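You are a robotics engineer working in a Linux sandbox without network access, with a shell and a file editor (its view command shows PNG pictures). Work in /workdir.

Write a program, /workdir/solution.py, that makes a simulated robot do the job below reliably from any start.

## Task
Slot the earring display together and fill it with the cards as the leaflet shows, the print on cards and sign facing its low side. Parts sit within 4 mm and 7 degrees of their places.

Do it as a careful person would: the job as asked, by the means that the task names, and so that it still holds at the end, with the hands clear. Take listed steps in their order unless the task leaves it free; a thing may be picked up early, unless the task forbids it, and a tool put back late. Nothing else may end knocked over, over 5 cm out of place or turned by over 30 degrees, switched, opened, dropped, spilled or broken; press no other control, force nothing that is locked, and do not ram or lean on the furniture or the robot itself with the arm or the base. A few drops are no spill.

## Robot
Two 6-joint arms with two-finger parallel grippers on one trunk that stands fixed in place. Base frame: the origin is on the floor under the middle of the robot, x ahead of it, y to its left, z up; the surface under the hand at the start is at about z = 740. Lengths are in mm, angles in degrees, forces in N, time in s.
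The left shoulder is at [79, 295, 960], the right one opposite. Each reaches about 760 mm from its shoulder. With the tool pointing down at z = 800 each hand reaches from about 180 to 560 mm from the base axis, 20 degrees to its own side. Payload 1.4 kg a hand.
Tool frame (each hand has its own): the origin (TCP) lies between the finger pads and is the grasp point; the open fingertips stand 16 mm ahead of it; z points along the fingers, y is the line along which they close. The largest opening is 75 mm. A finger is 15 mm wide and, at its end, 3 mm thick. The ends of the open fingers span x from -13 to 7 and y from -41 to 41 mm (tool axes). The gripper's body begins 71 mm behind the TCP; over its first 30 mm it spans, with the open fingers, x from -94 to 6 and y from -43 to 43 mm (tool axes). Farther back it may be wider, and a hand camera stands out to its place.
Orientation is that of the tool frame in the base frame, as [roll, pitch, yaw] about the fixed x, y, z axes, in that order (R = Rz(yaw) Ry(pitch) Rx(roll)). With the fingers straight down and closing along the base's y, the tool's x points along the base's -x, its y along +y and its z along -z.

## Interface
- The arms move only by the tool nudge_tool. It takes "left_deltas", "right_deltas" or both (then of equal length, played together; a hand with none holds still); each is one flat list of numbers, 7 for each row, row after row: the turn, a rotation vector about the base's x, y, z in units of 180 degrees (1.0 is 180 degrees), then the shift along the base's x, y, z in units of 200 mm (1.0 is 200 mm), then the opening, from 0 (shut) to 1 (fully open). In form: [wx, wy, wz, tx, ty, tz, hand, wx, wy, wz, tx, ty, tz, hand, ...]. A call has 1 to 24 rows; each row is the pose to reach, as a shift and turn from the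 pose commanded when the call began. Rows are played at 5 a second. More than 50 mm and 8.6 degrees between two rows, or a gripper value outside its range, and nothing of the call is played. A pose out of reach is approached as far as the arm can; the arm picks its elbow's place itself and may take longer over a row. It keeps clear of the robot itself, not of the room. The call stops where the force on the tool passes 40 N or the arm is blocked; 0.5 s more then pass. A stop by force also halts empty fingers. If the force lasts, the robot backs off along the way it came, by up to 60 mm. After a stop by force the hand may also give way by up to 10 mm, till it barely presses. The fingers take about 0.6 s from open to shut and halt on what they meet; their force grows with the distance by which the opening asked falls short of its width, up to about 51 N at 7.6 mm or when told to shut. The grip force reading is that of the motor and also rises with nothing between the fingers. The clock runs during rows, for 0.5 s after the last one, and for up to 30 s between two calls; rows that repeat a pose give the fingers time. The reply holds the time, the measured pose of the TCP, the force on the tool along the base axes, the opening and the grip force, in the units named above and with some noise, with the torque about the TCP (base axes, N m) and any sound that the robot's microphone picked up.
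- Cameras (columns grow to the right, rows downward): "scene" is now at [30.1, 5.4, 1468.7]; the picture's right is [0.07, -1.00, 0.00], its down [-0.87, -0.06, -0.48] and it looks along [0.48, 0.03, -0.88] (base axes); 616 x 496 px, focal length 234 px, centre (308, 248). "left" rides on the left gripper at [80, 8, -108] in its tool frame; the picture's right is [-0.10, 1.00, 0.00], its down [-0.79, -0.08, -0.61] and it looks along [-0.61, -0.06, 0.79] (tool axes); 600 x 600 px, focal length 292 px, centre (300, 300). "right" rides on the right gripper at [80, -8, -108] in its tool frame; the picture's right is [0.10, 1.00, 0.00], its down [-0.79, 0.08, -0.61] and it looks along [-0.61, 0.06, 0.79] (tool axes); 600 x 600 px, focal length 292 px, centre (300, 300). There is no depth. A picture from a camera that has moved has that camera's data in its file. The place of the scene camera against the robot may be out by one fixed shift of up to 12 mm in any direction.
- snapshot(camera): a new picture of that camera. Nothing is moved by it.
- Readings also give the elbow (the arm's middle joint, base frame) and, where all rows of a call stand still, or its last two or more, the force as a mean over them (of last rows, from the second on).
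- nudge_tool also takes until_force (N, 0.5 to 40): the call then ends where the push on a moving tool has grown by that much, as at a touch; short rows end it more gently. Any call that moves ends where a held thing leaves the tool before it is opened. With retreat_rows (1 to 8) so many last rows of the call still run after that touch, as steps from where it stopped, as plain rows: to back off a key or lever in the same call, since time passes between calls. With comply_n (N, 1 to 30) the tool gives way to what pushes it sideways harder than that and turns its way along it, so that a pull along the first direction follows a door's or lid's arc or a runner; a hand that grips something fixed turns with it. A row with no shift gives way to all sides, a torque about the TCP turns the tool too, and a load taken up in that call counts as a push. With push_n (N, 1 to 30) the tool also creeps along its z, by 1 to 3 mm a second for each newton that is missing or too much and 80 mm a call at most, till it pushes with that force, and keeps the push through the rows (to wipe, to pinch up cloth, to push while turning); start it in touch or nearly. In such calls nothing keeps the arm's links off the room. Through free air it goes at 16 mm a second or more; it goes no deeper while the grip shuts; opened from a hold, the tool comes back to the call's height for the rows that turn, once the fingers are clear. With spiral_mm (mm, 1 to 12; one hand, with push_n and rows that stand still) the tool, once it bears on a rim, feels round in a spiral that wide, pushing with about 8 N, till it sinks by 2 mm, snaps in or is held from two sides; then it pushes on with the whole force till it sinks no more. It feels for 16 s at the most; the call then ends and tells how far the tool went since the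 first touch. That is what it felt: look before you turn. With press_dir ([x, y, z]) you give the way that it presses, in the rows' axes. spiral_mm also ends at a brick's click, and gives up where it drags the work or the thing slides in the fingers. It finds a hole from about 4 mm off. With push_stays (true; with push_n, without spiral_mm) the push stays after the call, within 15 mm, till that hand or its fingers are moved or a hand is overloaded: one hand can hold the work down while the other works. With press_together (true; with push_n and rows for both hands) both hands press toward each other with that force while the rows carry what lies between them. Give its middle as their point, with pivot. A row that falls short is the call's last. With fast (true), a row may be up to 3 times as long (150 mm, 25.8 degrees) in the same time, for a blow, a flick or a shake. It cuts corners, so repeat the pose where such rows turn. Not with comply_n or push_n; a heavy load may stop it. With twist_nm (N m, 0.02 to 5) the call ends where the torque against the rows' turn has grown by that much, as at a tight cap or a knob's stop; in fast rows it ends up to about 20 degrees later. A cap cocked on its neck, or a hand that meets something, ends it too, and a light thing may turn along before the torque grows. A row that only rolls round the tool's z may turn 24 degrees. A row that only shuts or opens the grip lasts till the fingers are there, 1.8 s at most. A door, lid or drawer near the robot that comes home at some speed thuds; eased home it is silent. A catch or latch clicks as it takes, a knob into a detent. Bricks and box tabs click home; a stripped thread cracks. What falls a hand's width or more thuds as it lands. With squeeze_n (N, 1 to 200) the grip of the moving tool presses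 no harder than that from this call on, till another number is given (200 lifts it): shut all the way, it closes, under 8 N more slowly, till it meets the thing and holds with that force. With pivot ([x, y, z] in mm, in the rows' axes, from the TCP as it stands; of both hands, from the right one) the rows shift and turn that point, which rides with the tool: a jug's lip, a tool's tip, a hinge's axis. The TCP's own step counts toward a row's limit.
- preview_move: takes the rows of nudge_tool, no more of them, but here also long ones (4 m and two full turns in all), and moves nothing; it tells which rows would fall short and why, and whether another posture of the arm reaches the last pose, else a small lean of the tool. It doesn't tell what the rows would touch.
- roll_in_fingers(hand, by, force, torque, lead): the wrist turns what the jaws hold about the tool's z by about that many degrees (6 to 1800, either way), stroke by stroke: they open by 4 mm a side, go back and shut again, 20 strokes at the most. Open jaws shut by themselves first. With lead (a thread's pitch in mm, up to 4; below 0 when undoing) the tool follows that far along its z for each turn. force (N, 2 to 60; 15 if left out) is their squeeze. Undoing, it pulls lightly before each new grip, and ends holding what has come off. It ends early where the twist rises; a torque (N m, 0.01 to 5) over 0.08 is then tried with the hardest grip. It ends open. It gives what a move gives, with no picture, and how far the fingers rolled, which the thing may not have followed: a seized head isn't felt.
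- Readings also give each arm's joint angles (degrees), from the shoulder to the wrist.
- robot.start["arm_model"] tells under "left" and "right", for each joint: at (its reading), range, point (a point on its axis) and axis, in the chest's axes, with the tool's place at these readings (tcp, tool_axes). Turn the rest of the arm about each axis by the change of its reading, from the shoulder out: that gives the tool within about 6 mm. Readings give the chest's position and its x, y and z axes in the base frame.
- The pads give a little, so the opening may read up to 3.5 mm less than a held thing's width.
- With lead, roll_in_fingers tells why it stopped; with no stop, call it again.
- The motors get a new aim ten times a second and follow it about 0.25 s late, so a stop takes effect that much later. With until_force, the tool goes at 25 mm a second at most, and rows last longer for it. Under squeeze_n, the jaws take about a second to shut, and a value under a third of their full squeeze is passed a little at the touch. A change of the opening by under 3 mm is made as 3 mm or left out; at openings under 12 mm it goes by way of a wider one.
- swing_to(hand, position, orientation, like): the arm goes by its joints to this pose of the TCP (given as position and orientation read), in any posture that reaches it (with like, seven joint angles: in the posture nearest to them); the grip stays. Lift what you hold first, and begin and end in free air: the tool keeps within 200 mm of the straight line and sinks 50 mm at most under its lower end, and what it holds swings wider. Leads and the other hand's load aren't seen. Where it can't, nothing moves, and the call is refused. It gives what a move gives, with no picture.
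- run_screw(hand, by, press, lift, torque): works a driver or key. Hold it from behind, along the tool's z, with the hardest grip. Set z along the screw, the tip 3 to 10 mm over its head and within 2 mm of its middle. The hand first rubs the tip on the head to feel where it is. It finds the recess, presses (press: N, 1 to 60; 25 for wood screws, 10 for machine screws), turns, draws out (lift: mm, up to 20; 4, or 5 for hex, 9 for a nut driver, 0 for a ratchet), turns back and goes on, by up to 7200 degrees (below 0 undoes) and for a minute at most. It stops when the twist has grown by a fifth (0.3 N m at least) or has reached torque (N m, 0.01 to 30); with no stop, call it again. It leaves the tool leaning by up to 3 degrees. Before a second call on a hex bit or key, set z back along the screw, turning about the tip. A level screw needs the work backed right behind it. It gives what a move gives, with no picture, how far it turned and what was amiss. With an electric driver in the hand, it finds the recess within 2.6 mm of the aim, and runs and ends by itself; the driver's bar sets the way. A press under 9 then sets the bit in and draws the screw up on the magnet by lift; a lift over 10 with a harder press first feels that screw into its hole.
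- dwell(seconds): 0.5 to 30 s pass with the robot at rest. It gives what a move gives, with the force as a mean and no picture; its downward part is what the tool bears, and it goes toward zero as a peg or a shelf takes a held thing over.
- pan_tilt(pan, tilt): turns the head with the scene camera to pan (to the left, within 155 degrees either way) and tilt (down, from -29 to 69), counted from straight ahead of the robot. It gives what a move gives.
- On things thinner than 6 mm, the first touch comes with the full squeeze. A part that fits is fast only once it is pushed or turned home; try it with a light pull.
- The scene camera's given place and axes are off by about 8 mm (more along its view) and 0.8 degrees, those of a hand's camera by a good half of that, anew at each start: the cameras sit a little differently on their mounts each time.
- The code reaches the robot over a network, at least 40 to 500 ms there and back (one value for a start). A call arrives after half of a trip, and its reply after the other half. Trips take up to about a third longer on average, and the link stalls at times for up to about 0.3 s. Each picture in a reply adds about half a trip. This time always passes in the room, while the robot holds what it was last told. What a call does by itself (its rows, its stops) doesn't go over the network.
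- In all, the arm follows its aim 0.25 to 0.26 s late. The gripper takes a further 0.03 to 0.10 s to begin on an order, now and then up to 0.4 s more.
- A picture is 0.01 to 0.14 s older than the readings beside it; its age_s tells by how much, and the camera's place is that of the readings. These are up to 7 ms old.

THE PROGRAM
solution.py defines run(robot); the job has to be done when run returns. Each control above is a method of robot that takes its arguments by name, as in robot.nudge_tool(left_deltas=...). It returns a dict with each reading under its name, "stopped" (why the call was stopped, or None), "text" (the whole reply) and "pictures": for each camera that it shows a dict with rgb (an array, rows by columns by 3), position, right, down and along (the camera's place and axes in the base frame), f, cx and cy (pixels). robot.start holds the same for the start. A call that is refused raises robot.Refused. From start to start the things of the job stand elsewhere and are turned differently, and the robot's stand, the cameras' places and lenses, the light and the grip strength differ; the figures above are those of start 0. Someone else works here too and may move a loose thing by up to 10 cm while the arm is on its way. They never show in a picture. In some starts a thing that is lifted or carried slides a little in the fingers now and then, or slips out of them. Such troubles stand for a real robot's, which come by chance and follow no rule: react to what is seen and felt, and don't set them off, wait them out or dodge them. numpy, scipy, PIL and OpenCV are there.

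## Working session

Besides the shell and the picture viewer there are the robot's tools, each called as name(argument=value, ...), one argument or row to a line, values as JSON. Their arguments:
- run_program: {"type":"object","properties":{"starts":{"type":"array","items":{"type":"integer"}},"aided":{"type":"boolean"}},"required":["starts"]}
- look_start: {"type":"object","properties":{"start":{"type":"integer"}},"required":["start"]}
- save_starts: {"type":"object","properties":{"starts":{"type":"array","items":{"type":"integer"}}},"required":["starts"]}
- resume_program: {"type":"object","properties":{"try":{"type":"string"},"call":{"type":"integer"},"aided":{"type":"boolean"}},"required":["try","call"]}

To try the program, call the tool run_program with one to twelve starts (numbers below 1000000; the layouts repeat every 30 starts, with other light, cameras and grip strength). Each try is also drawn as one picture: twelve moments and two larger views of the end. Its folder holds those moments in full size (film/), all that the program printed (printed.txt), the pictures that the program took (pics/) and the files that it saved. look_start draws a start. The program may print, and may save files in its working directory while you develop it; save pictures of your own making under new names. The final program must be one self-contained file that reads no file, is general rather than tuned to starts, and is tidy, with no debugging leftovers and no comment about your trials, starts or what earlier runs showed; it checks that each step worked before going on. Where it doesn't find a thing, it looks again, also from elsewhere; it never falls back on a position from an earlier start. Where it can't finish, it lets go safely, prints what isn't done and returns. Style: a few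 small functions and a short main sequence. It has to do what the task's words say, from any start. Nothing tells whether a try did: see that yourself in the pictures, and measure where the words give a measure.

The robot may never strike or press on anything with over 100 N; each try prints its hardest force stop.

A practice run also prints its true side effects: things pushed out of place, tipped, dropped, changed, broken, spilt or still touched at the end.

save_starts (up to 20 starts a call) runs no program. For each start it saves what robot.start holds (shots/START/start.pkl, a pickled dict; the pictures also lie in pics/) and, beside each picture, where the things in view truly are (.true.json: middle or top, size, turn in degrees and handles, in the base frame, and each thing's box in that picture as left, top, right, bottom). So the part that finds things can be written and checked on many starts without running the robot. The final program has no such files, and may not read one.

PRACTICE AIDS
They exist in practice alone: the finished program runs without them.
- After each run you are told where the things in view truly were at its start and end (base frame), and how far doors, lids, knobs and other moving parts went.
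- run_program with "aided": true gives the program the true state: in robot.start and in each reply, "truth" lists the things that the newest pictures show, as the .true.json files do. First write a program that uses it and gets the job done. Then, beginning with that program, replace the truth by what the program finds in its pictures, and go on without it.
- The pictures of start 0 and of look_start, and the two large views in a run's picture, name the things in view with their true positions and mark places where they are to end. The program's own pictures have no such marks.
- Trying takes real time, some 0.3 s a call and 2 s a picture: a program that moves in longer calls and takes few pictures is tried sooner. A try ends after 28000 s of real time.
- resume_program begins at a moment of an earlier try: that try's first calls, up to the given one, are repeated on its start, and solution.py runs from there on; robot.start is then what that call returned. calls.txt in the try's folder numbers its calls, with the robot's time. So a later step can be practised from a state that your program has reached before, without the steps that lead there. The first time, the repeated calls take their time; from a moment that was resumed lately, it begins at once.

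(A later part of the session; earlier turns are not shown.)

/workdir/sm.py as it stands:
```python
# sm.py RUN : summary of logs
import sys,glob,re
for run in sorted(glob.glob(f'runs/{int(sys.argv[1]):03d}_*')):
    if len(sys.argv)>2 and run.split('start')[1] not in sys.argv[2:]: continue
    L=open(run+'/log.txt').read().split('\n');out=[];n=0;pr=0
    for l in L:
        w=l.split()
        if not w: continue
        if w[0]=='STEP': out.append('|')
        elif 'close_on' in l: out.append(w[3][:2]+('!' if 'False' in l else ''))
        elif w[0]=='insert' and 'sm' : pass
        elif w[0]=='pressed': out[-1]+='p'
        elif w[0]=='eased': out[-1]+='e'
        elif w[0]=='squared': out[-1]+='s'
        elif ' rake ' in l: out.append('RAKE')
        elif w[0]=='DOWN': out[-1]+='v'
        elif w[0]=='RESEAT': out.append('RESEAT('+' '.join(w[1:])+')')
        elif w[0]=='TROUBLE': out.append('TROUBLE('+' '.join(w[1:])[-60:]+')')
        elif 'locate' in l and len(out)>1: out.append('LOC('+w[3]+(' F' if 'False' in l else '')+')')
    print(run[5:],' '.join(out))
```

run_program(
  starts=[13,7,19,0,22,4],
)

```text
start 13: the program ran to its end; ended at 801 s after 323 calls; force stops 0; side effects: none; picture: runs/026_start13/film.png
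truly, at the start (base frame, mm): display base middle [397.0, -9.0, 751.0], turned -22.0 degrees; stepped side middle [403.0, -247.0, 834.0], turned -81.0 degrees; stepped side middle [412.0, -298.0, 834.0], turned -81.0 degrees; slotted rail middle [396.0, 425.0, 749.0], turned -174.0 degrees; slotted rail middle [171.0, -57.0, 749.0], turned -89.0 degrees; slotted rail middle [232.0, 271.0, 749.0], turned 94.0 degrees; green earring card middle [368.0, 235.0, 775.0], turned -88.0 degrees; green earring card middle [307.0, 298.0, 775.0], turned -88.0 degrees; green earring card middle [428.0, 171.0, 775.0], turned -88.0 degrees; yellow earring card middle [312.0, 167.0, 775.0], turned -88.0 degrees; yellow earring card middle [423.0, 303.0, 775.0], turned -88.0 degrees; yellow earring card middle [365.0, 301.0, 775.0], turned -88.0 degrees; red earring card middle [426.0, 237.0, 775.0], turned -88.0 degrees; red earring card middle [370.0, 169.0, 775.0], turned -88.0 degrees; red earring card middle [310.0, 232.0, 775.0], turned -88.0 degrees; blue sign middle [395.0, -195.0, 768.0], turned -171.0 degrees
truly, at the end (base frame, mm): display base middle [392.0, -24.0, 751.0], turned -91.0 degrees; stepped side middle [393.0, 78.0, 836.0], turned -91.0 degrees; stepped side middle [391.0, -121.0, 836.0], turned -91.0 degrees; slotted rail middle [384.0, -23.0, 812.0], turned 89.0 degrees; slotted rail middle [171.0, -57.0, 749.0], turned -89.0 degrees; slotted rail middle [428.0, -22.0, 841.0], turned -91.0 degrees; green earring card middle [307.0, 298.0, 775.0], turned -88.0 degrees; green earring card middle [428.0, 171.0, 775.0], turned -88.0 degrees; yellow earring card middle [312.0, 167.0, 775.0], turned -88.0 degrees; red earring card middle [426.0, 237.0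, 775.0], turned -88.0 degrees; red earring card middle [310.0, 232.0, 775.0], turned -88.0 degrees; blue sign middle [395.0, -195.0, 768.0], turned -171.0 degrees; card holder middle [371.0, 235.0, 748.0], turned -88.0 degrees; green bangle middle [220.0, -514.0, 744.0], turned 133.0 degrees; black roll cap middle [307.0, -514.0, 747.0], turned 90.0 degrees; red bangle middle [220.0, -602.0, 744.0], turned 100.0 degrees
FAILED in 3 the rails Trouble('there is no room to put a rail aside')

start 7: the program ran to its end; ended at 591 s after 306 calls; force stops 0; side effects: none; picture: runs/026_start7/film.png
truly, at the start (base frame, mm): display base middle [465.0, -55.0, 751.0], turned -67.0 degrees; stepped side middle [391.0, -315.0, 834.0], turned -85.0 degrees; stepped side middle [395.0, -367.0, 834.0], turned -85.0 degrees; slotted rail middle [348.0, 231.0, 749.0], turned 91.0 degrees; slotted rail middle [301.0, -72.0, 749.0], turned -80.0 degrees; slotted rail middle [690.0, 229.0, 749.0], turned 72.0 degrees; green earring card middle [501.0, 237.0, 775.0], turned -92.0 degrees; green earring card middle [446.0, 305.0, 775.0], turned -92.0 degrees; green earring card middle [557.0, 169.0, 775.0], turned -92.0 degrees; yellow earring card middle [441.0, 173.0, 775.0], turned -92.0 degrees; yellow earring card middle [562.0, 301.0, 775.0], turned -92.0 degrees; yellow earring card middle [504.0, 303.0, 775.0], turned -92.0 degrees; red earring card middle [559.0, 235.0, 775.0], turned -92.0 degrees; red earring card middle [499.0, 171.0, 775.0], turned -92.0 degrees; red earring card middle [443.0, 239.0, 775.0], turned -92.0 degrees; blue sign middle [386.0, -263.0, 768.0], turned -175.0 degrees
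truly, at the end (base frame, mm): display base middle [408.0, -21.0, 751.0], turned -90.0 degrees; stepped side middle [408.0, 77.0, 836.0], turned -90.0 degrees; stepped side middle [409.0, -122.0, 836.0], turned -90.0 degrees; slotted rail middle [400.0, -22.0, 811.0], turned -90.0 degrees; slotted rail middle [444.0, -22.0, 842.0], turned -90.0 degrees; slotted rail middle [502.0, 428.0, 749.0], turned 179.0 degrees; green earring card middle [501.0, 237.0, 775.0], turned -92.0 degrees; green earring card middle [446.0, 305.0, 775.0], turned -92.0 degrees; green earring card middle [557.0, 169.0, 775.0], turned -92.0 degrees; yellow earring card middle [441.0, 173.0, 775.0], turned -92.0 degrees; yellow earring card middle [562.0, 301.0, 775.0], turned -92.0 degrees; yellow earring card middle [504.0, 303.0, 775.0], turned -92.0 degrees; red earring card middle [559.0, 235.0, 775.0], turned -92.0 degrees; red earring card middle [499.0, 171.0, 775.0], turned -92.0 degrees; red earring card middle [443.0, 239.0, 775.0], turned -92.0 degrees; blue sign middle [386.0, -263.0, 768.0], turned -175.0 degrees
FAILED in 3 the rails Stopped('the left arm fell short')

start 19: the program ran to its end; ended at 1540 s after 784 calls; force stops 0; side effects: none; picture: runs/026_start19/film.png
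truly, at the start (base frame, mm): display base middle [527.0, -130.0, 751.0], turned -147.0 degrees; stepped side middle [474.0, -379.0, 834.0], turned -91.0 degrees; stepped side middle [473.0, -431.0, 834.0], turned -91.0 degrees; slotted rail middle [315.0, 166.0, 749.0], turned 97.0 degrees; slotted rail middle [341.0, -155.0, 749.0], turned -85.0 degrees; slotted rail middle [400.0, 219.0, 749.0], turned 90.0 degrees; green earring card middle [543.0, 173.0, 775.0], turned -106.0 degrees; green earring card middle [505.0, 253.0, 775.0], turned -106.0 degrees; green earring card middle [581.0, 94.0, 775.0], turned -106.0 degrees; yellow earring card middle [469.0, 126.0, 775.0], turned -106.0 degrees; yellow earring card middle [616.0, 221.0, 775.0], turned -106.0 degrees; yellow earring card middle [561.0, 237.0, 775.0], turned -106.0 degrees; red earring card middle [599.0, 158.0, 775.0], turned -106.0 degrees; red earring card middle [525.0, 110.0, 775.0], turned -106.0 degrees; red earring card middle [487.0, 189.0, 775.0], turned -106.0 degrees; blue sign middle [475.0, -327.0, 768.0], turned 179.0 degrees
truly, at the end (base frame, mm): display base middle [390.0, -91.0, 751.0], turned -95.0 degrees; stepped side middle [398.0, 7.0, 836.0], turned -95.0 degrees; stepped side middle [382.0, -191.0, 836.0], turned -95.0 degrees; slotted rail middle [339.0, -87.0, 781.0], turned 85.0 degrees; slotted rail middle [426.0, -95.0, 841.0], turned -95.0 degrees; slotted rail middle [382.0, -91.0, 811.0], turned -95.0 degrees; green earring card middle [329.0, -147.0, 809.0], turned -95.0 degrees; green earring card middle [341.0, -24.0, 809.0], turned -95.0 degrees; green earring card middle [335.0, -86.0, 809.0], turned -95.0 degrees; yellow earring card middle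 [375.0, -152.0, 839.0], turned -94.0 degrees; yellow earring card middle [385.0, -29.0, 839.0], turned -95.0 degrees; yellow earring card middle [380.0, -91.0, 839.0], turned -95.0 degrees; red earring card middle [427.0, -33.0, 869.0], turned -95.0 degrees; red earring card middle [422.0, -94.0, 869.0], turned -95.0 degrees; red earring card middle [421.0, -157.0, 869.0], turned -95.0 degrees; blue sign middle [452.0, -95.0, 932.0], turned -95.0 degrees
done 9 t 1539 real 1849

start 0: the program ran to its end; ended at 1942 s after 933 calls; force stops 1, the hardest at 40 N; side effects: none; picture: runs/026_start0/film.png
truly, at the start (base frame, mm): display base middle [545.0, -68.0, 751.0], turned 180.0 degrees; stepped side middle [492.0, -315.0, 834.0], turned -119.0 degrees; stepped side middle [467.0, -361.0, 834.0], turned -119.0 degrees; slotted rail middle [368.0, 364.0, 749.0], turned 31.0 degrees; slotted rail middle [291.0, -85.0, 749.0], turned -82.0 degrees; slotted rail middle [366.0, -6.0, 749.0], turned -96.0 degrees; green earring card middle [510.0, 166.0, 775.0], turned -104.0 degrees; green earring card middle [471.0, 244.0, 775.0], turned -104.0 degrees; green earring card middle [550.0, 88.0, 775.0], turned -104.0 degrees; yellow earring card middle [438.0, 116.0, 775.0], turned -104.0 degrees; yellow earring card middle [583.0, 215.0, 775.0], turned -104.0 degrees; yellow earring card middle [527.0, 230.0, 775.0], turned -104.0 degrees; red earring card middle [567.0, 151.0, 775.0], turned -104.0 degrees; red earring card middle [494.0, 102.0, 775.0], turned -104.0 degrees; red earring card middle [454.0, 180.0, 775.0], turned -104.0 degrees; card holder middle [514.0, 165.0, 748.0], turned -104.0 degrees
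truly, at the end (base frame, mm): display base middle [376.0, -50.0, 751.0], turned -121.0 degrees; stepped side middle [427.0, 34.0, 836.0], turned -121.0 degrees; stepped side middle [324.0, -134.0, 836.0], turned -121.0 degrees; slotted rail middle [331.0, -23.0, 781.0], turned -121.0 degrees; slotted rail middle [406.0, -69.0, 841.0], turned 59.0 degrees; slotted rail middle [369.0, -46.0, 811.0], turned -121.0 degrees; green earring card middle [328.0, -20.0, 809.0], turned -121.0 degrees; green earring card middle [295.0, -73.0, 809.0], turned -121.0 degrees; green earring card middle [360.0, 32.0, 809.0], turned -121.0 degrees; yellow earring card middle [336.0, -98.0, 839.0], turned -121.0 degrees; yellow earring card middle [401.0, 8.0, 839.0], turned -121.0 degrees; yellow earring card middle [369.0, -45.0, 839.0], turned -121.0 degrees; red earring card middle [405.0, -68.0, 869.0], turned -121.0 degrees; red earring card middle [370.0, -120.0, 869.0], turned -121.0 degrees; red earring card middle [438.0, -16.0, 869.0], turned -121.0 degrees; blue sign middle [429.0, -80.0, 932.0], turned -121.0 degrees
done 9 t 1941 real 2532

start 22: the program ran to its end; ended at 1089 s after 474 calls; force stops 0; side effects: none; picture: runs/026_start22/film.png
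truly, at the start (base frame, mm): display base middle [407.0, -73.0, 751.0], turned 82.0 degrees; stepped side middle [363.0, -312.0, 834.0], turned -86.0 degrees; stepped side middle [367.0, -364.0, 834.0], turned -86.0 degrees; slotted rail middle [267.0, 301.0, 749.0], turned 67.0 degrees; slotted rail middle [183.0, -130.0, 749.0], turned 101.0 degrees; slotted rail middle [262.0, 53.0, 749.0], turned -84.0 degrees; green earring card middle [454.0, 200.0, 775.0], turned -108.0 degrees; green earring card middle [420.0, 280.0, 775.0], turned -108.0 degrees; green earring card middle [488.0, 119.0, 775.0], turned -108.0 degrees; yellow earring card middle [378.0, 155.0, 775.0], turned -108.0 degrees; yellow earring card middle [530.0, 244.0, 775.0], turned -108.0 degrees; yellow earring card middle [475.0, 262.0, 775.0], turned -108.0 degrees; red earring card middle [509.0, 181.0, 775.0], turned -108.0 degrees; red earring card middle [433.0, 137.0, 775.0], turned -108.0 degrees; red earring card middle [399.0, 218.0, 775.0], turned -108.0 degrees; blue sign middle [359.0, -260.0, 768.0], turned -176.0 degrees
truly, at the end (base frame, mm): display base middle [367.0, -80.0, 751.0], turned 88.0 degrees; stepped side middle [371.0, 20.0, 836.0], turned -92.0 degrees; stepped side middle [364.0, -178.0, 836.0], turned -92.0 degrees; slotted rail middle [403.0, -80.0, 843.0], turned -92.0 degrees; slotted rail middle [315.0, -78.0, 781.0], turned 88.0 degrees; slotted rail middle [359.0, -79.0, 811.0], turned 88.0 degrees; green earring card middle [454.0, 200.0, 775.0], turned -109.0 degrees; green earring card middle [420.0, 281.0, 775.0], turned -109.0 degrees; green earring card middle [488.0, 119.0, 775.0], turned -109.0 degrees; yellow earring card middle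 [378.0, 156.0, 775.0], turned -109.0 degrees; yellow earring card middle [530.0, 244.0, 775.0], turned -109.0 degrees; yellow earring card middle [475.0, 262.0, 775.0], turned -109.0 degrees; red earring card middle [401.0, -17.0, 869.0], turned -92.0 degrees; red earring card middle [434.0, 83.0, 752.0], turned -117.0 degrees; red earring card middle [399.0, 218.0, 775.0], turned -109.0 degrees; blue sign middle [359.0, -260.0, 768.0], turned -176.0 degrees
FAILED in 4 the red cards KeyError(<<run_path>.Thing object at 0x7ff020ce8410>)

start 4: the program ran to its end; ended at 1934 s after 1065 calls; force stops 0; side effects: none; picture: runs/026_start4/film.png
truly, at the start (base frame, mm): display base middle [462.0, -201.0, 751.0], turned 2.0 degrees; stepped side middle [451.0, -406.0, 834.0], turned -104.0 degrees; stepped side middle [439.0, -456.0, 834.0], turned -104.0 degrees; slotted rail middle [218.0, 110.0, 749.0], turned -87.0 degrees; slotted rail middle [244.0, -239.0, 749.0], turned 97.0 degrees; slotted rail middle [341.0, 43.0, 749.0], turned -95.0 degrees; green earring card middle [506.0, 114.0, 775.0], turned -117.0 degrees; green earring card middle [485.0, 199.0, 775.0], turned -117.0 degrees; green earring card middle [528.0, 29.0, 775.0], turned -117.0 degrees; yellow earring card middle [425.0, 82.0, 775.0], turned -117.0 degrees; yellow earring card middle [588.0, 146.0, 775.0], turned -117.0 degrees; yellow earring card middle [537.0, 173.0, 775.0], turned -117.0 degrees; red earring card middle [558.0, 87.0, 775.0], turned -117.0 degrees; red earring card middle [476.0, 55.0, 775.0], turned -117.0 degrees; red earring card middle [455.0, 141.0, 775.0], turned -117.0 degrees; blue sign middle [464.0, -355.0, 768.0], turned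 166.0 degrees
truly, at the end (base frame, mm): display base middle [402.0, -167.0, 751.0], turned -84.0 degrees; stepped side middle [392.0, -70.0, 836.0], turned -84.0 degrees; stepped side middle [413.0, -266.0, 836.0], turned -84.0 degrees; slotted rail middle [438.0, -164.0, 841.0], turned -84.0 degrees; slotted rail middle [351.0, -173.0, 781.0], turned 96.0 degrees; slotted rail middle [394.0, -169.0, 811.0], turned -84.0 degrees; green earring card middle [346.0, -174.0, 809.0], turned -84.0 degrees; green earring card middle [343.0, -112.0, 809.0], turned -84.0 degrees; green earring card middle [353.0, -235.0, 809.0], turned -84.0 degrees; yellow earring card middle [397.0, -231.0, 839.0], turned -84.0 degrees; yellow earring card middle [384.0, -108.0, 839.0], turned -84.0 degrees; yellow earring card middle [390.0, -169.0, 839.0], turned -84.0 degrees; red earring card middle [428.0, -104.0, 869.0], turned -84.0 degrees; red earring card middle [434.0, -165.0, 869.0], turned -84.0 degrees; red earring card middle [441.0, -226.0, 869.0], turned -84.0 degrees; blue sign middle [464.0, -163.0, 932.0], turned -84.0 degrees
done 9 t 1934 real 2658
```

```bash
cd /workdir; python3 sm.py 26
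```

```text
026_start0 | | ra ra TROUBLE( limit at 40 N (the readings are from after the stop); the c) ba | sivp sivp | raveeepesssss ravppssss ravp | gr revep gr revppppvpppp reveep | yeveep yevp yevep | grvp grvp gr grvp | sivpp RESEAT(sign [-5.0 0.9 0.1 -0.1 0.2 0.2]) sivppp |
026_start13 | | ba | sivp sivpp | ravpepsss ravpss TROUBLE(there is no room to put a rail aside) LOC(rail F) LOC(rail F) LOC(rail F) LOC(rail F) LOC(rail) TROUBLE(there is no room to put a rail aside) LOC(rail F) LOC(rail F) LOC(rail F) LOC(rail F) LOC(rail) TROUBLE(there is no room to put a rail aside) LOC(rail F) LOC(rail F) LOC(rail F) LOC(rail F) LOC(rail) TROUBLE(there is no room to put a rail aside) LOC(rail F) LOC(rail F) LOC(rail F) LOC(rail F) LOC(rail) TROUBLE(there is no room to put a rail aside) LOC(rail F) LOC(rail F) LOC(rail F) LOC(rail F) LOC(rail) TROUBLE(there is no room to put a rail aside)
026_start19 | | ra ba | sivp sivpp | ravpepsss raveppss ravp | gr revp revp reveeep | yevp yevep yevpp RESEAT(yellow card [3.6 1.2 -1.1 0.6 -0.6 0.8]) ye | grvp grvp gr grvp | sivp |
026_start22 | | RAKE LOC(rail) ra! ra ba | sivp sivpp | raveps LOC(rail F) LOC(rail) ra! raveepsss RESEAT(rail [0.3 0.2 1.6 -0.0 -1.1 0.1]) ravp RESEAT(rail [0.3 0.1 2.0 -0.2 1.3 -0.3]) ravpsss raveepeep | revp re TROUBLE(ng left the tool; the commanded pose is now the measured one) an 12
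026_start4 | | ra ba | sivp sivpp | ravep raveeeppppss ravpp RESEAT(rail [0.4 -0.0 2.8 0.0 -1.9 -0.0]) ravepeeep RESEAT(rail [-0.1 0.0 2.1 0.6 1.4 -0.1]) ravp RESEAT(rail [-0.4 -0.0 1.9 -0.7 -0.9 -0.1]) ravp | gr revp revp revp | yeveeep yeveep yevp | grvep grvp gr grveep | sivp RESEAT(sign [4.9 -0.3 0.5 0.1 -0.2 -0.2]) sivveeepppp LOC(base F)vpppp LOC(base F) LOC(base F)vpp | LOC(base F) RESEAT(sign [3.4 0.2 -0.1 0.1 0.0 0.2]) si
026_start7 | | ra ba | sivp sivp | ravepeeeps raveepsss ra TROUBLE(the left arm fell short) TROUBLE(the left arm fell short) TROUBLE(the left arm fell short) TROUBLE(the left arm fell short) TROUBLE(the left arm fell short) TROUBLE(the left arm fell short)
```

```bash
cd /workdir && grep -h "rak" runs/026_start{13,22,7}/log.txt | head -20; echo; grep -n "TEXT\|TROUBLE\|STOPPED\|plan rail" runs/026_start7/log.txt | cut -c1-300 | head -12; echo; grep -n "STOPPED" -B14 -A6 runs/026_start0/log.txt | cut -c1-330
```

```text
 41 t116 raking ease12.5 [230.1 275.7 93.6] None
 41 t116 raking ease13.0 [395.6 429.5 5.1] None
 41 t116 raking ease-9.0 [166.0 -52.0 91.1] None cpu27
 255 t502 raking ease-9.0 [167.2 -50.6 90.9] None cpu18
 271 t571 raking ease-9.0 [167.2 -50.9 91.1] None cpu20
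 284 t628 raking ease-9.0 [166.8 -51.3 91.0] None cpu19
 297 t686 raking ease-9.0 [166.4 -50.4 91.2] None cpu18
 310 t744 raking ease-9.0 [166.5 -51.3 91.1] None cpu17
 323 t801 raking ease-9.0 [166.8 -51.2 91.1] None cpu18
 43 t132 raking ease13.0 [263.0 306.6 66.4] None
 43 t132 raking ease13.0 [256.8 58.4 96.0] None
 43 t132 raking ease-0.5 [176.9 -125.3 101.1] right [0.0 -8.9 23.7] tilt0 flip0 lean-46 n5 merit11.1 cost4.6 cpu23
 52 t184 rake -> [213.9 -117.8 -78.4] wanted [220.5 -116.7 -78.9]
 52 t184 raking ease11.3 [213.9 -117.8 -78.4] None
 52 t184 raking ease13.0 [258.1 57.4 96.1] None
 30 t87 raking ease13.0 [301.2 -72.3 100.0] None
 30 t87 raking ease13.0 [348.1 231.3 90.8] None
 30 t87 raking ease1.1 [691.0 229.9 71.9] None
 30 t87 raking ease13.0 [301.2 -72.3 100.0] None
 257 t471 raking ease1.2 [690.2 230.2 71.9] None

34: 30 t87 plan rail left [0.0 0.0 20.0] tilt-0 flip1 lean0
113: 141 t300 plan rail right [0.0 0.0 20.0] tilt15 flip0 lean0
156: 199 t375 plan rail left [-30.0 0.0 20.0] tilt0 flip0 lean0
198: 257 t471 plan rail left [0.0 5.9 23.6] tilt-0 flip1 lean27
207:  TROUBLE the left arm fell short
209:  TROUBLE the left arm fell short
214: 291 t550 plan rail left [30.0 0.0 20.0] tilt-0 flip1 lean0
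215:  TROUBLE the left arm fell short
217:  TROUBLE the left arm fell short
221: 300 t573 plan rail left [30.0 0.0 20.0] tilt-0 flip1 lean0
222:  TROUBLE the left arm fell short
224:  TROUBLE the left arm fell short

46- 54 t184 go left n2 q[-51, 50, 77, 54, -1, 46]
47- 55 t184 look left base75 stand82 holder50 rail89 side66 side67 sign67
48- 57 t187 look left base76 stand87 holder41 rail90 side69 side70 sign69
49- 58 t189 hover left n1 [-0.5 -1.0 1.6 -0.2 0.2 -0.1]
50- 60 t192 close_on rail True w17.3 off[-0.5 0.0 0.7 -0.0 0.0 0.0]
51- 63 t205 go left n2 q[-9, 23, 123, 35, 0, -68]
52- 64 t205 look left holder91 rail75 rail*92
53- 66 t210 hover left n1 [-0.1 -0.1 -0.1 -0.2 0.2 0.0]
54- 71 t216 look left holder92 rail76 rail85
55- 71 t216 hauling right [-112.0 40.0 29.0] 27/27
56- 72 t219 go right n1 q[8, 7, 147, 27, 1, -81]
57- 75 t232 go right n2 q[41, 58, 64, 59, 1, -48]
58- 76 t232 look right holder85 base78 rail33
59- 77 t236 hover right n1 [1.1 -0.6 0.4 -0.1 -0.0 0.1]
60:   STOPPED 80 stopped in row 1 (right hand): the force on the tool passed its limit at 40 N (the readings are from after the stop); the commanded pose is now the measured one t: 239.0
61-left_position: [356.3, 209.8, 794.1]
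62-left_orientation: [-177.8, 1.6, -121.1]
63-left_force: [-0.8, -0.8, -0.5]
64-left_mean force: [0.01, -0.07, -0.69]
65-left_ft_torque: [0.02, 0.0, -0.02]
66-left_gripper_width: 32.1
```

```bash
cd /workdir && grep -h "DOWN\|eased\|pressed\|squared\|STATE\|RESEAT" runs/026_start{0,4}/log.txt | cut -c1-200 | sed 's/STATE\(.\{0,120\}\).*/STATE\1/' | grep -v STATE
```

```text
   DOWN side [-0.9 -0.0 11.3] [-0.9 -0.3 10.9] r-0.2
   pressed [0.0 0.0 -11.0] -> [-1.4 -0.2 0.3] [-1.4 -0.5 -0.6] r-0.7 
   DOWN side [-1.0 -0.1 8.4] [-1.0 0.0 8.7] r-0.2
   pressed [0.0 0.0 -11.0] -> [-0.9 0.1 -0.3] [-0.9 -0.4 0.5] r-0.2 
   DOWN rail [-0.6 0.9 7.5] [-0.9 1.3 7.7] r0.0
   eased [-0.0 0.0 -2.5] [-0.0 -0.7 0.0] [-0.0 -0.7 0.0] -> [-1.1 0.8 6.3] [-0.8 1.0 7.1] r-0.1 lean-0.7
   eased [-0.0 0.0 -2.5] [0.0 -1.3 0.0] [0.0 -1.3 0.0] -> [-1.5 -0.0 5.2] [-1.0 0.1 5.7] r-0.8 lean-0.9
   eased [-0.0 0.0 -2.5] [3.9 0.0 0.0] [0.0 0.0 0.0] -> [-0.7 0.1 1.2] [1.0 0.9 4.0] r-1.0 lean-1.4
   pressed [-0.0 0.0 -7.0] -> [-1.3 0.1 -0.1] [1.0 0.9 3.9] r-1.0 lean-1.7
   eased [-0.0 0.0 -2.5] [0.0 0.0 0.0] [-3.9 0.0 -0.0] -> [-2.0 0.2 1.6] [-2.2 0.6 2.3] r-1.4 lean-2.5
   squared [-0.0 0.0 -14.0] [7.8 0.0 -0.0] -> [-1.2 0.1 -0.3] [0.4 1.0 0.3] r-1.5 lean-1.8
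   squared [-0.0 0.0 -14.0] [7.7 0.0 -0.0] -> [-1.3 0.1 -0.3] [0.6 0.9 0.1] r-1.8 lean-1.3
   squared [-0.0 0.0 -14.0] [8.0 0.0 -0.0] -> [-1.5 0.0 -0.1] [0.6 1.0 0.1] r-1.8 lean-1.0
   squared [-0.0 0.0 -14.0] [8.8 0.0 -0.0] -> [-1.6 0.0 -0.0] [0.6 0.9 0.2] r-2.0 lean-0.8
   squared [-0.0 0.0 -14.0] [9.5 0.0 -0.0] -> [-1.5 0.2 0.6] [0.5 0.8 0.4] r-2.5 lean-0.3
   DOWN rail [-0.1 0.7 7.5] [0.5 0.3 7.9] r-0.2
   pressed [0.0 0.0 -7.0] -> [-0.7 0.3 4.5] [0.9 -0.0 0.1] r-0.7 lean0.8
   pressed [0.0 0.0 -11.9] -> [-0.8 0.1 0.4] [0.9 -0.1 -0.2] r-1.5 lean1.0
   squared [0.0 0.0 -14.0] [-7.4 0.0 -0.0] -> [-0.9 0.0 0.6] [0.7 -0.2 0.2] r-2.2 lean0.6
   squared [0.0 0.0 -14.0] [-8.2 0.0 -0.0] -> [-1.4 -0.1 0.9] [0.3 -0.3 0.1] r-3.1 lean0.7
   squared [0.0 0.0 -14.0] [-10.0 0.0 -0.0] -> [-1.6 -0.3 1.3] [0.0 -0.3 0.4] r-3.8 lean0.6
   squared [0.0 0.0 -14.0] [-10.0 0.0 -0.0] -> [-1.6 -0.4 1.1] [-0.0 -0.5 0.5] r-4.8 lean0.5
   DOWN rail [-0.9 -0.1 7.8] [-0.5 -0.3 8.4] r0.1
   pressed [0.0 0.0 -7.0] -> [-0.3 -0.3 -0.4] [0.1 -0.2 0.3] r0.5 lean0.7
   DOWN red card [1.4 2.4 10.1] [1.4 2.5 10.3] r0.9
   eased [0.0 0.0 -2.5] [-1.5 -0.7 0.0] [-0.0 -0.7 0.0] -> [-0.7 -0.5 2.7] [-0.7 -0.1 2.9] r-0.2 
   pressed [0.0 0.1 -5.0] -> [-0.4 -0.3 -0.5] [-0.4 0.1 0.2] r0.3 
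   DOWN red card [0.0 0.5 2.5] [0.0 0.4 2.6] r-0.1
   pressed [-0.0 0.0 -5.0] -> [-0.3 0.1 2.8] [-0.3 -0.1 2.8] r-0.2 
   pressed [-0.0 0.1 -8.5] -> [-0.6 0.1 2.7] [-0.6 -0.2 2.5] r-0.5 
   pressed [-0.0 0.1 -11.5] -> [-0.6 0.1 2.5] [-0.6 -0.3 2.0] r-1.2 
   pressed [-0.0 0.1 -11.5] -> [-0.4 0.2 2.3] [-0.4 -0.2 1.8] r-1.4 
   DOWN red card [0.8 -0.0 3.0] [0.8 -0.1 3.1] r-0.2
   pressed [-0.0 0.0 -5.0] -> [0.4 -0.2 2.3] [0.4 -0.3 2.1] r-0.4 
   pressed [-0.0 0.0 -8.5] -> [-0.0 -0.2 2.3] [-0.0 -0.3 1.8] r-0.6 
   pressed [-0.0 0.0 -11.5] -> [-0.1 -0.2 2.1] [-0.1 -0.3 1.1] r-0.9 
   pressed [-0.0 0.1 -11.5] -> [-0.6 -0.2 1.9] [-0.6 -0.3 0.1] r-1.3 
   DOWN red card [-2.3 2.6 10.5] [-2.3 2.5 10.1] r0.0
   eased [0.0 0.0 -2.5] [-0.0 -0.7 -0.0] [1.5 -0.8 0.0] -> [-2.5 2.6 10.2] [-2.5 2.4 10.1] r-0.1 
   eased [0.0 -0.0 -2.5] [-0.0 -1.3 0.0] [2.7 -1.4 0.0] -> [0.4 -0.3 1.7] [0.4 -0.5 2.6] r-1.3 
   pressed [0.0 -0.0 -5.0] -> [0.2 -0.1 0.1] [0.2 -0.2 0.9] r-1.3 
   DOWN yellow card [2.1 0.7 9.5] [2.1 0.8 9.8] r-1.2
   eased [-0.0 0.1 -2.5] [-1.5 -0.0 0.0] [0.0 0.0 0.0] -> [1.9 0.6 9.6] [1.9 0.7 10.0] r-1.8 
   eased [-0.0 0.0 -2.5] [-2.7 -0.0 -0.0] [0.0 0.0 0.0] -> [-0.7 -0.2 7.7] [-0.7 -0.0 7.8] r-2.6 
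   pressed [-0.0 0.1 -5.0] -> [-0.9 -0.1 0.3] [-0.9 -0.2 0.0] r-3.2 
   DOWN yellow card [0.6 -0.4 1.7] [0.6 -0.5 1.5] r-0.5
   pressed [-0.0 0.0 -5.0] -> [0.6 -0.3 0.5] [0.6 -0.5 0.4] r-0.5 
   DOWN yellow card [0.8 1.7 9.8] [0.8 1.9 10.2] r0.6
   eased [0.0 0.0 -2.5] [0.0 -0.7 0.0] [0.0 -0.7 0.0] -> [-0.2 -0.5 1.8] [-0.2 -0.1 2.0] r0.4 
   pressed [0.0 0.1 -5.0] -> [-0.2 -0.3 -0.5] [-0.2 0.2 -0.5] r1.0 
   DOWN green card [0.2 0.2 1.2] [0.2 0.2 1.2] r-0.3
   pressed [-0.0 0.0 -5.0] -> [-0.3 -0.4 -1.4] [-0.3 -0.4 -1.3] r-1.5 
   DOWN green card [-0.4 0.5 2.6] [-0.4 0.4 3.0] r-0.2
   pressed [-0.0 0.0 -5.0] -> [-0.1 -0.0 0.4] [-0.1 0.0 0.9] r-0.2 
   DOWN green card [0.6 0.2 1.4] [0.6 0.1 1.8] r-0.1
   pressed [-0.0 0.0 -5.0] -> [0.6 0.3 0.5] [0.6 0.2 1.0] r0.2 
   DOWN sign [-1.7 0.1 7.8] [-1.7 1.3 7.0] r-0.1
   pressed [-0.0 0.0 -5.0] -> [-0.4 -0.7 1.1] [-0.4 1.2 1.9] r-0.5 
   pressed [-0.0 0.0 -8.5] -> [-4.6 -0.9 0.9] [-4.6 1.5 0.4] r-0.8 
  RESEAT sign [-5.0 0.9 0.1 -0.1 0.2 0.2]
   DOWN sign [-0.6 0.4 8.8] [-0.6 0.5 7.8] r-0.2
   pressed [-0.0 0.0 -5.0] -> [2.3 -0.3 1.1] [2.3 0.5 3.3] r-0.5 
   pressed [-0.1 0.0 -8.5] -> [-0.2 -0.2 1.3] [-0.2 0.7 1.6] r-0.9 
   pressed [-0.1 0.0 -11.5] -> [-2.5 -0.0 1.4] [-2.5 1.2 -0.3] r-1.3 
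   DOWN side [-0.2 0.4 8.7] [-0.2 0.1 8.9] r0.2
   pressed [0.0 -0.0 -11.0] -> [-1.0 0.5 -0.8] [-1.0 -0.1 -1.7] r0.0 
   DOWN side [0.5 -0.3 11.6] [0.5 -1.1 12.3] r0.1
   pressed [0.0 -0.0 -11.0] -> [0.6 -0.3 11.1] [0.6 -1.0 11.7] r0.1 
   pressed [0.0 -0.0 -18.7] -> [-1.4 -0.2 0.5] [-1.4 -0.2 -1.6] r0.1 
   DOWN rail [2.5 -0.2 4.8] [1.1 -0.1 4.6] r-0.2
   eased [0.0 0.0 -2.5] [-1.5 0.0 0.0] [0.0 0.0 0.0] -> [1.7 -0.0 0.5] [1.2 -0.1 0.5] r-0.3 lean0.2
   pressed [0.0 0.0 -7.0] -> [1.7 0.0 -0.3] [1.3 -0.1 0.0] r-0.3 lean0.3
   DOWN rail [0.2 -1.0 7.9] [0.6 -1.1 7.0] r-0.5
   eased [-0.0 0.0 -2.5] [-0.0 0.7 -0.0] [-0.0 0.7 -0.0] -> [0.2 -0.9 7.8] [0.7 -1.0 6.9] r-0.5 lean1.2
   eased [-0.0 0.0 -2.5] [-0.0 1.3 -0.0] [-0.0 1.3 -0.0] -> [0.3 -1.1 8.0] [0.8 -0.8 7.0] r-0.5 lean1.2
   eased [-0.0 0.0 -2.5] [-0.0 3.9 0.0] [0.0 0.0 0.0] -> [0.4 -0.3 7.6] [0.8 -0.4 6.6] r-0.5 lean1.3
   pressed [-0.0 0.0 -7.0] -> [-0.0 -0.9 1.8] [0.9 -0.4 1.0] r-0.5 lean2.0
   pressed [-0.0 0.0 -11.9] -> [-0.1 -1.0 1.9] [0.9 -0.4 0.8] r-0.5 lean2.1
   pressed [-0.0 0.0 -16.1] -> [-0.0 -1.1 2.1] [1.0 -0.3 1.0] r-0.3 lean2.1
   pressed [-0.0 0.0 -16.1] -> [0.0 -1.1 1.9] [1.0 -0.3 0.8] r-0.2 lean2.1
   squared [-0.0 0.0 -14.0] [-10.0 -0.0 0.0] -> [-0.5 -1.2 1.8] [0.6 -0.2 0.6] r-0.3 lean1.8
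   squared [-0.0 0.0 -14.0] [-10.0 -0.0 0.0] -> [-0.7 -1.3 2.0] [0.5 -0.2 0.7] r-0.2 lean1.7
   DOWN rail [0.9 0.6 6.9] [1.4 0.5 6.2] r0.5
   pressed [-0.0 0.0 -7.0] -> [1.9 -0.0 2.0] [2.3 -0.3 0.3] r0.6 lean0.3
   pressed [-0.0 0.0 -11.9] -> [2.0 -0.1 0.8] [2.4 -0.2 0.2] r0.7 lean-0.2
  RESEAT rail [0.4 -0.0 2.8 0.0 -1.9 -0.0]
   DOWN rail [-0.4 0.4 1.6] [0.6 1.1 7.4] r0.1
   eased [-0.0 0.0 -2.5] [0.0 0.0 0.0] [0.0 -1.5 0.0] -> [-0.6 0.4 1.6] [0.5 0.1 6.1] r-0.3 lean-0.2
   pressed [-0.0 0.0 -7.0] -> [-0.1 0.1 1.3] [0.8 -0.3 3.4] r-0.5 lean0.2
   eased [0.0 0.0 -2.5] [0.0 0.0 0.0] [-2.7 -0.0 -0.0] -> [0.1 -0.1 0.9] [0.9 -0.3 3.3] r-0.6 lean0.1
   eased [0.0 0.0 -2.5] [0.0 0.0 0.0] [-3.9 0.0 0.0] -> [0.3 -0.0 0.8] [1.1 -0.3 2.9] r-0.6 lean0.3
   eased [0.0 0.0 -2.5] [0.0 0.0 0.0] [-3.9 0.0 -0.0] -> [0.3 -0.0 0.7] [1.1 -0.2 2.6] r-0.6 lean0.4
   pressed [0.0 0.0 -11.9] -> [-0.0 0.0 1.1] [0.7 -0.2 1.3] r-0.5 lean0.5
  RESEAT rail [-0.1 0.0 2.1 0.6 1.4 -0.1]
   DOWN rail [0.2 -0.1 2.9] [0.4 -1.1 -1.1] r0.3
   pressed [0.0 0.0 -7.0] -> [0.2 -0.0 -0.6] [0.5 -0.5 -1.0] r0.1 lean0.1
  RESEAT rail [-0.4 -0.0 1.9 -0.7 -0.9 -0.1]
   DOWN rail [-0.6 -0.5 1.3] [0.5 0.5 3.6] r-0.2
   pressed [-0.0 0.0 -7.0] -> [-0.6 -0.7 1.4] [0.6 0.2 0.6] r-0.4 lean0.4
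   DOWN red card [0.3 -0.3 2.3] [0.3 -0.5 2.2] r0.2
   pressed [-0.0 -0.0 -5.0] -> [-0.3 -0.3 -0.5] [-0.3 -0.5 -0.7] r0.3 
   DOWN red card [2.1 0.3 2.5] [2.1 0.4 2.8] r0.1
   pressed [0.0 0.0 -5.0] -> [2.3 -0.4 -0.6] [2.3 -0.2 -0.4] r-0.1 
   DOWN red card [1.3 -0.4 2.6] [1.3 -0.2 2.4] r-0.2
   pressed [0.0 -0.0 -5.0] -> [2.5 -0.3 0.1] [2.5 -0.1 -0.0] r-0.4 
   DOWN yellow card [2.6 0.1 8.9] [2.6 0.1 9.2] r-0.2
   eased [0.0 0.0 -2.5] [-1.5 -0.0 0.0] [0.0 0.0 0.0] -> [2.3 0.2 9.2] [2.3 0.0 10.0] r-0.5 
   eased [-0.0 -0.0 -2.5] [-2.7 -0.0 0.0] [0.0 0.0 0.0] -> [-1.3 -0.6 8.8] [-1.3 -0.7 8.8] r-0.8 
   eased [0.0 -0.0 -2.5] [0.0 0.0 0.0] [3.9 0.0 0.0] -> [-0.3 -0.3 2.0] [-0.3 -0.6 1.3] r-1.0 
   pressed [-0.0 -0.0 -5.0] -> [-1.4 -0.2 0.5] [-1.4 -0.6 0.0] r-1.1 
   DOWN yellow card [2.0 0.6 8.6] [2.0 0.6 9.0] r0.2
   eased [-0.0 0.0 -2.5] [-1.5 -0.0 -0.0] [0.0 0.0 0.0] -> [1.4 0.4 8.4] [1.4 0.6 8.4] r0.3 
   eased [-0.0 -0.0 -2.5] [-2.7 0.0 0.0] [0.0 0.0 0.0] -> [-1.5 -0.3 3.1] [-1.5 -0.1 2.2] r-0.2 
   pressed [-0.0 -0.0 -5.0] -> [-1.1 -0.2 -0.3] [-1.2 0.0 -1.0] r0.0 
   DOWN yellow card [3.3 0.1 3.1] [3.3 0.1 3.1] r-0.0
   pressed [0.0 0.0 -5.0] -> [3.5 -0.4 0.5] [3.5 -0.1 0.5] r0.1 
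   DOWN green card [1.2 0.2 8.7] [1.2 0.2 9.0] r-0.3
   eased [0.0 -0.0 -2.5] [-1.5 -0.0 0.0] [0.0 0.0 0.0] -> [-0.5 -0.4 3.6] [-0.5 -0.4 3.4] r-0.7 
   pressed [0.0 -0.1 -5.0] -> [-0.4 -0.4 0.1] [-0.4 -0.4 -0.6] r-0.7 
   DOWN green card [-0.1 -0.4 3.0] [-0.1 -0.2 3.0] r0.0
   pressed [0.0 -0.1 -5.0] -> [-0.4 -0.5 0.4] [-0.4 -0.3 -0.3] r-0.2 
   DOWN green card [2.3 -0.9 8.9] [2.3 -1.0 9.1] r-0.0
   eased [0.0 -0.0 -2.5] [-1.5 0.7 -0.0] [-0.0 0.7 -0.0] -> [-1.1 1.3 9.0] [-1.1 1.2 8.6] r0.2 
   eased [0.0 -0.1 -2.5] [-0.0 -1.3 0.0] [2.7 -1.4 0.0] -> [-0.1 -0.6 3.2] [-0.1 -0.7 2.9] r-0.6 
   pressed [0.0 -0.1 -5.0] -> [-1.1 -0.5 -0.4] [-1.1 -0.7 -1.2] r-0.5 
   DOWN sign [1.7 -0.9 7.3] [1.7 0.9 5.1] r0.1
   pressed [0.0 0.0 -5.0] -> [6.6 -1.1 -0.4] [6.6 -0.0 -0.3] r-0.1 
  RESEAT sign [4.9 -0.3 0.5 0.1 -0.2 -0.2]
   DOWN sign [11.5 1.6 -5.6] [11.3 -0.6 2.2] r0.2
   DOWN sign [0.4 3.1 18.6] [0.4 3.0 17.0] r0.4
   eased [0.0 0.0 -2.5] [0.0 -0.7 0.0] [0.0 -0.7 0.0] -> [1.1 0.6 16.0] [1.0 2.7 17.9] r-0.1 
   eased [0.0 0.0 -2.5] [0.0 0.0 0.0] [0.0 -2.7 0.0] -> [1.6 -2.7 15.2] [1.6 -0.9 18.1] r-1.7 
   eased [0.0 0.0 -2.5] [0.0 1.9 0.0] [0.0 1.9 0.0] -> [4.4 1.6 2.8] [4.2 0.2 10.1] r-2.9 
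   pressed [0.0 0.0 -5.0] -> [3.8 1.3 2.9] [3.6 -0.0 9.4] r-3.3 
   pressed [0.0 0.0 -8.5] -> [3.5 1.3 2.6] [3.5 -0.1 7.1] r-3.5 
   pressed [0.1 0.0 -11.5] -> [3.5 1.3 2.7] [3.4 -0.4 6.2] r-3.4 
   pressed [0.1 0.0 -11.5] -> [3.5 1.4 2.3] [3.5 -0.2 6.3] r-3.7 
   DOWN sign [0.4 1.7 8.6] [0.4 -0.1 7.8] r-1.1
   pressed [0.0 0.0 -5.0] -> [3.2 1.7 2.2] [3.2 -0.4 6.2] r-1.8 
   pressed [0.0 0.0 -8.5] -> [3.7 1.7 1.1] [3.6 -0.5 6.8] r-2.4 
   pressed [0.1 0.0 -11.5] -> [3.5 1.5 1.3] [3.4 -0.9 7.3] r-2.9 
   pressed [0.1 0.0 -11.5] -> [3.3 1.4 1.1] [3.2 -0.7 7.0] r-3.3 
   DOWN sign [1.0 2.1 8.8] [1.0 2.0 8.1] r-0.3
   pressed [0.0 0.0 -5.0] -> [3.1 1.6 1.0] [3.1 1.9 3.0] r-1.4 
   pressed [0.0 0.0 -8.5] -> [3.0 1.4 0.7] [3.0 1.9 0.9] r-1.6 
  RESEAT sign [3.4 0.2 -0.1 0.1 0.0 0.2]
```

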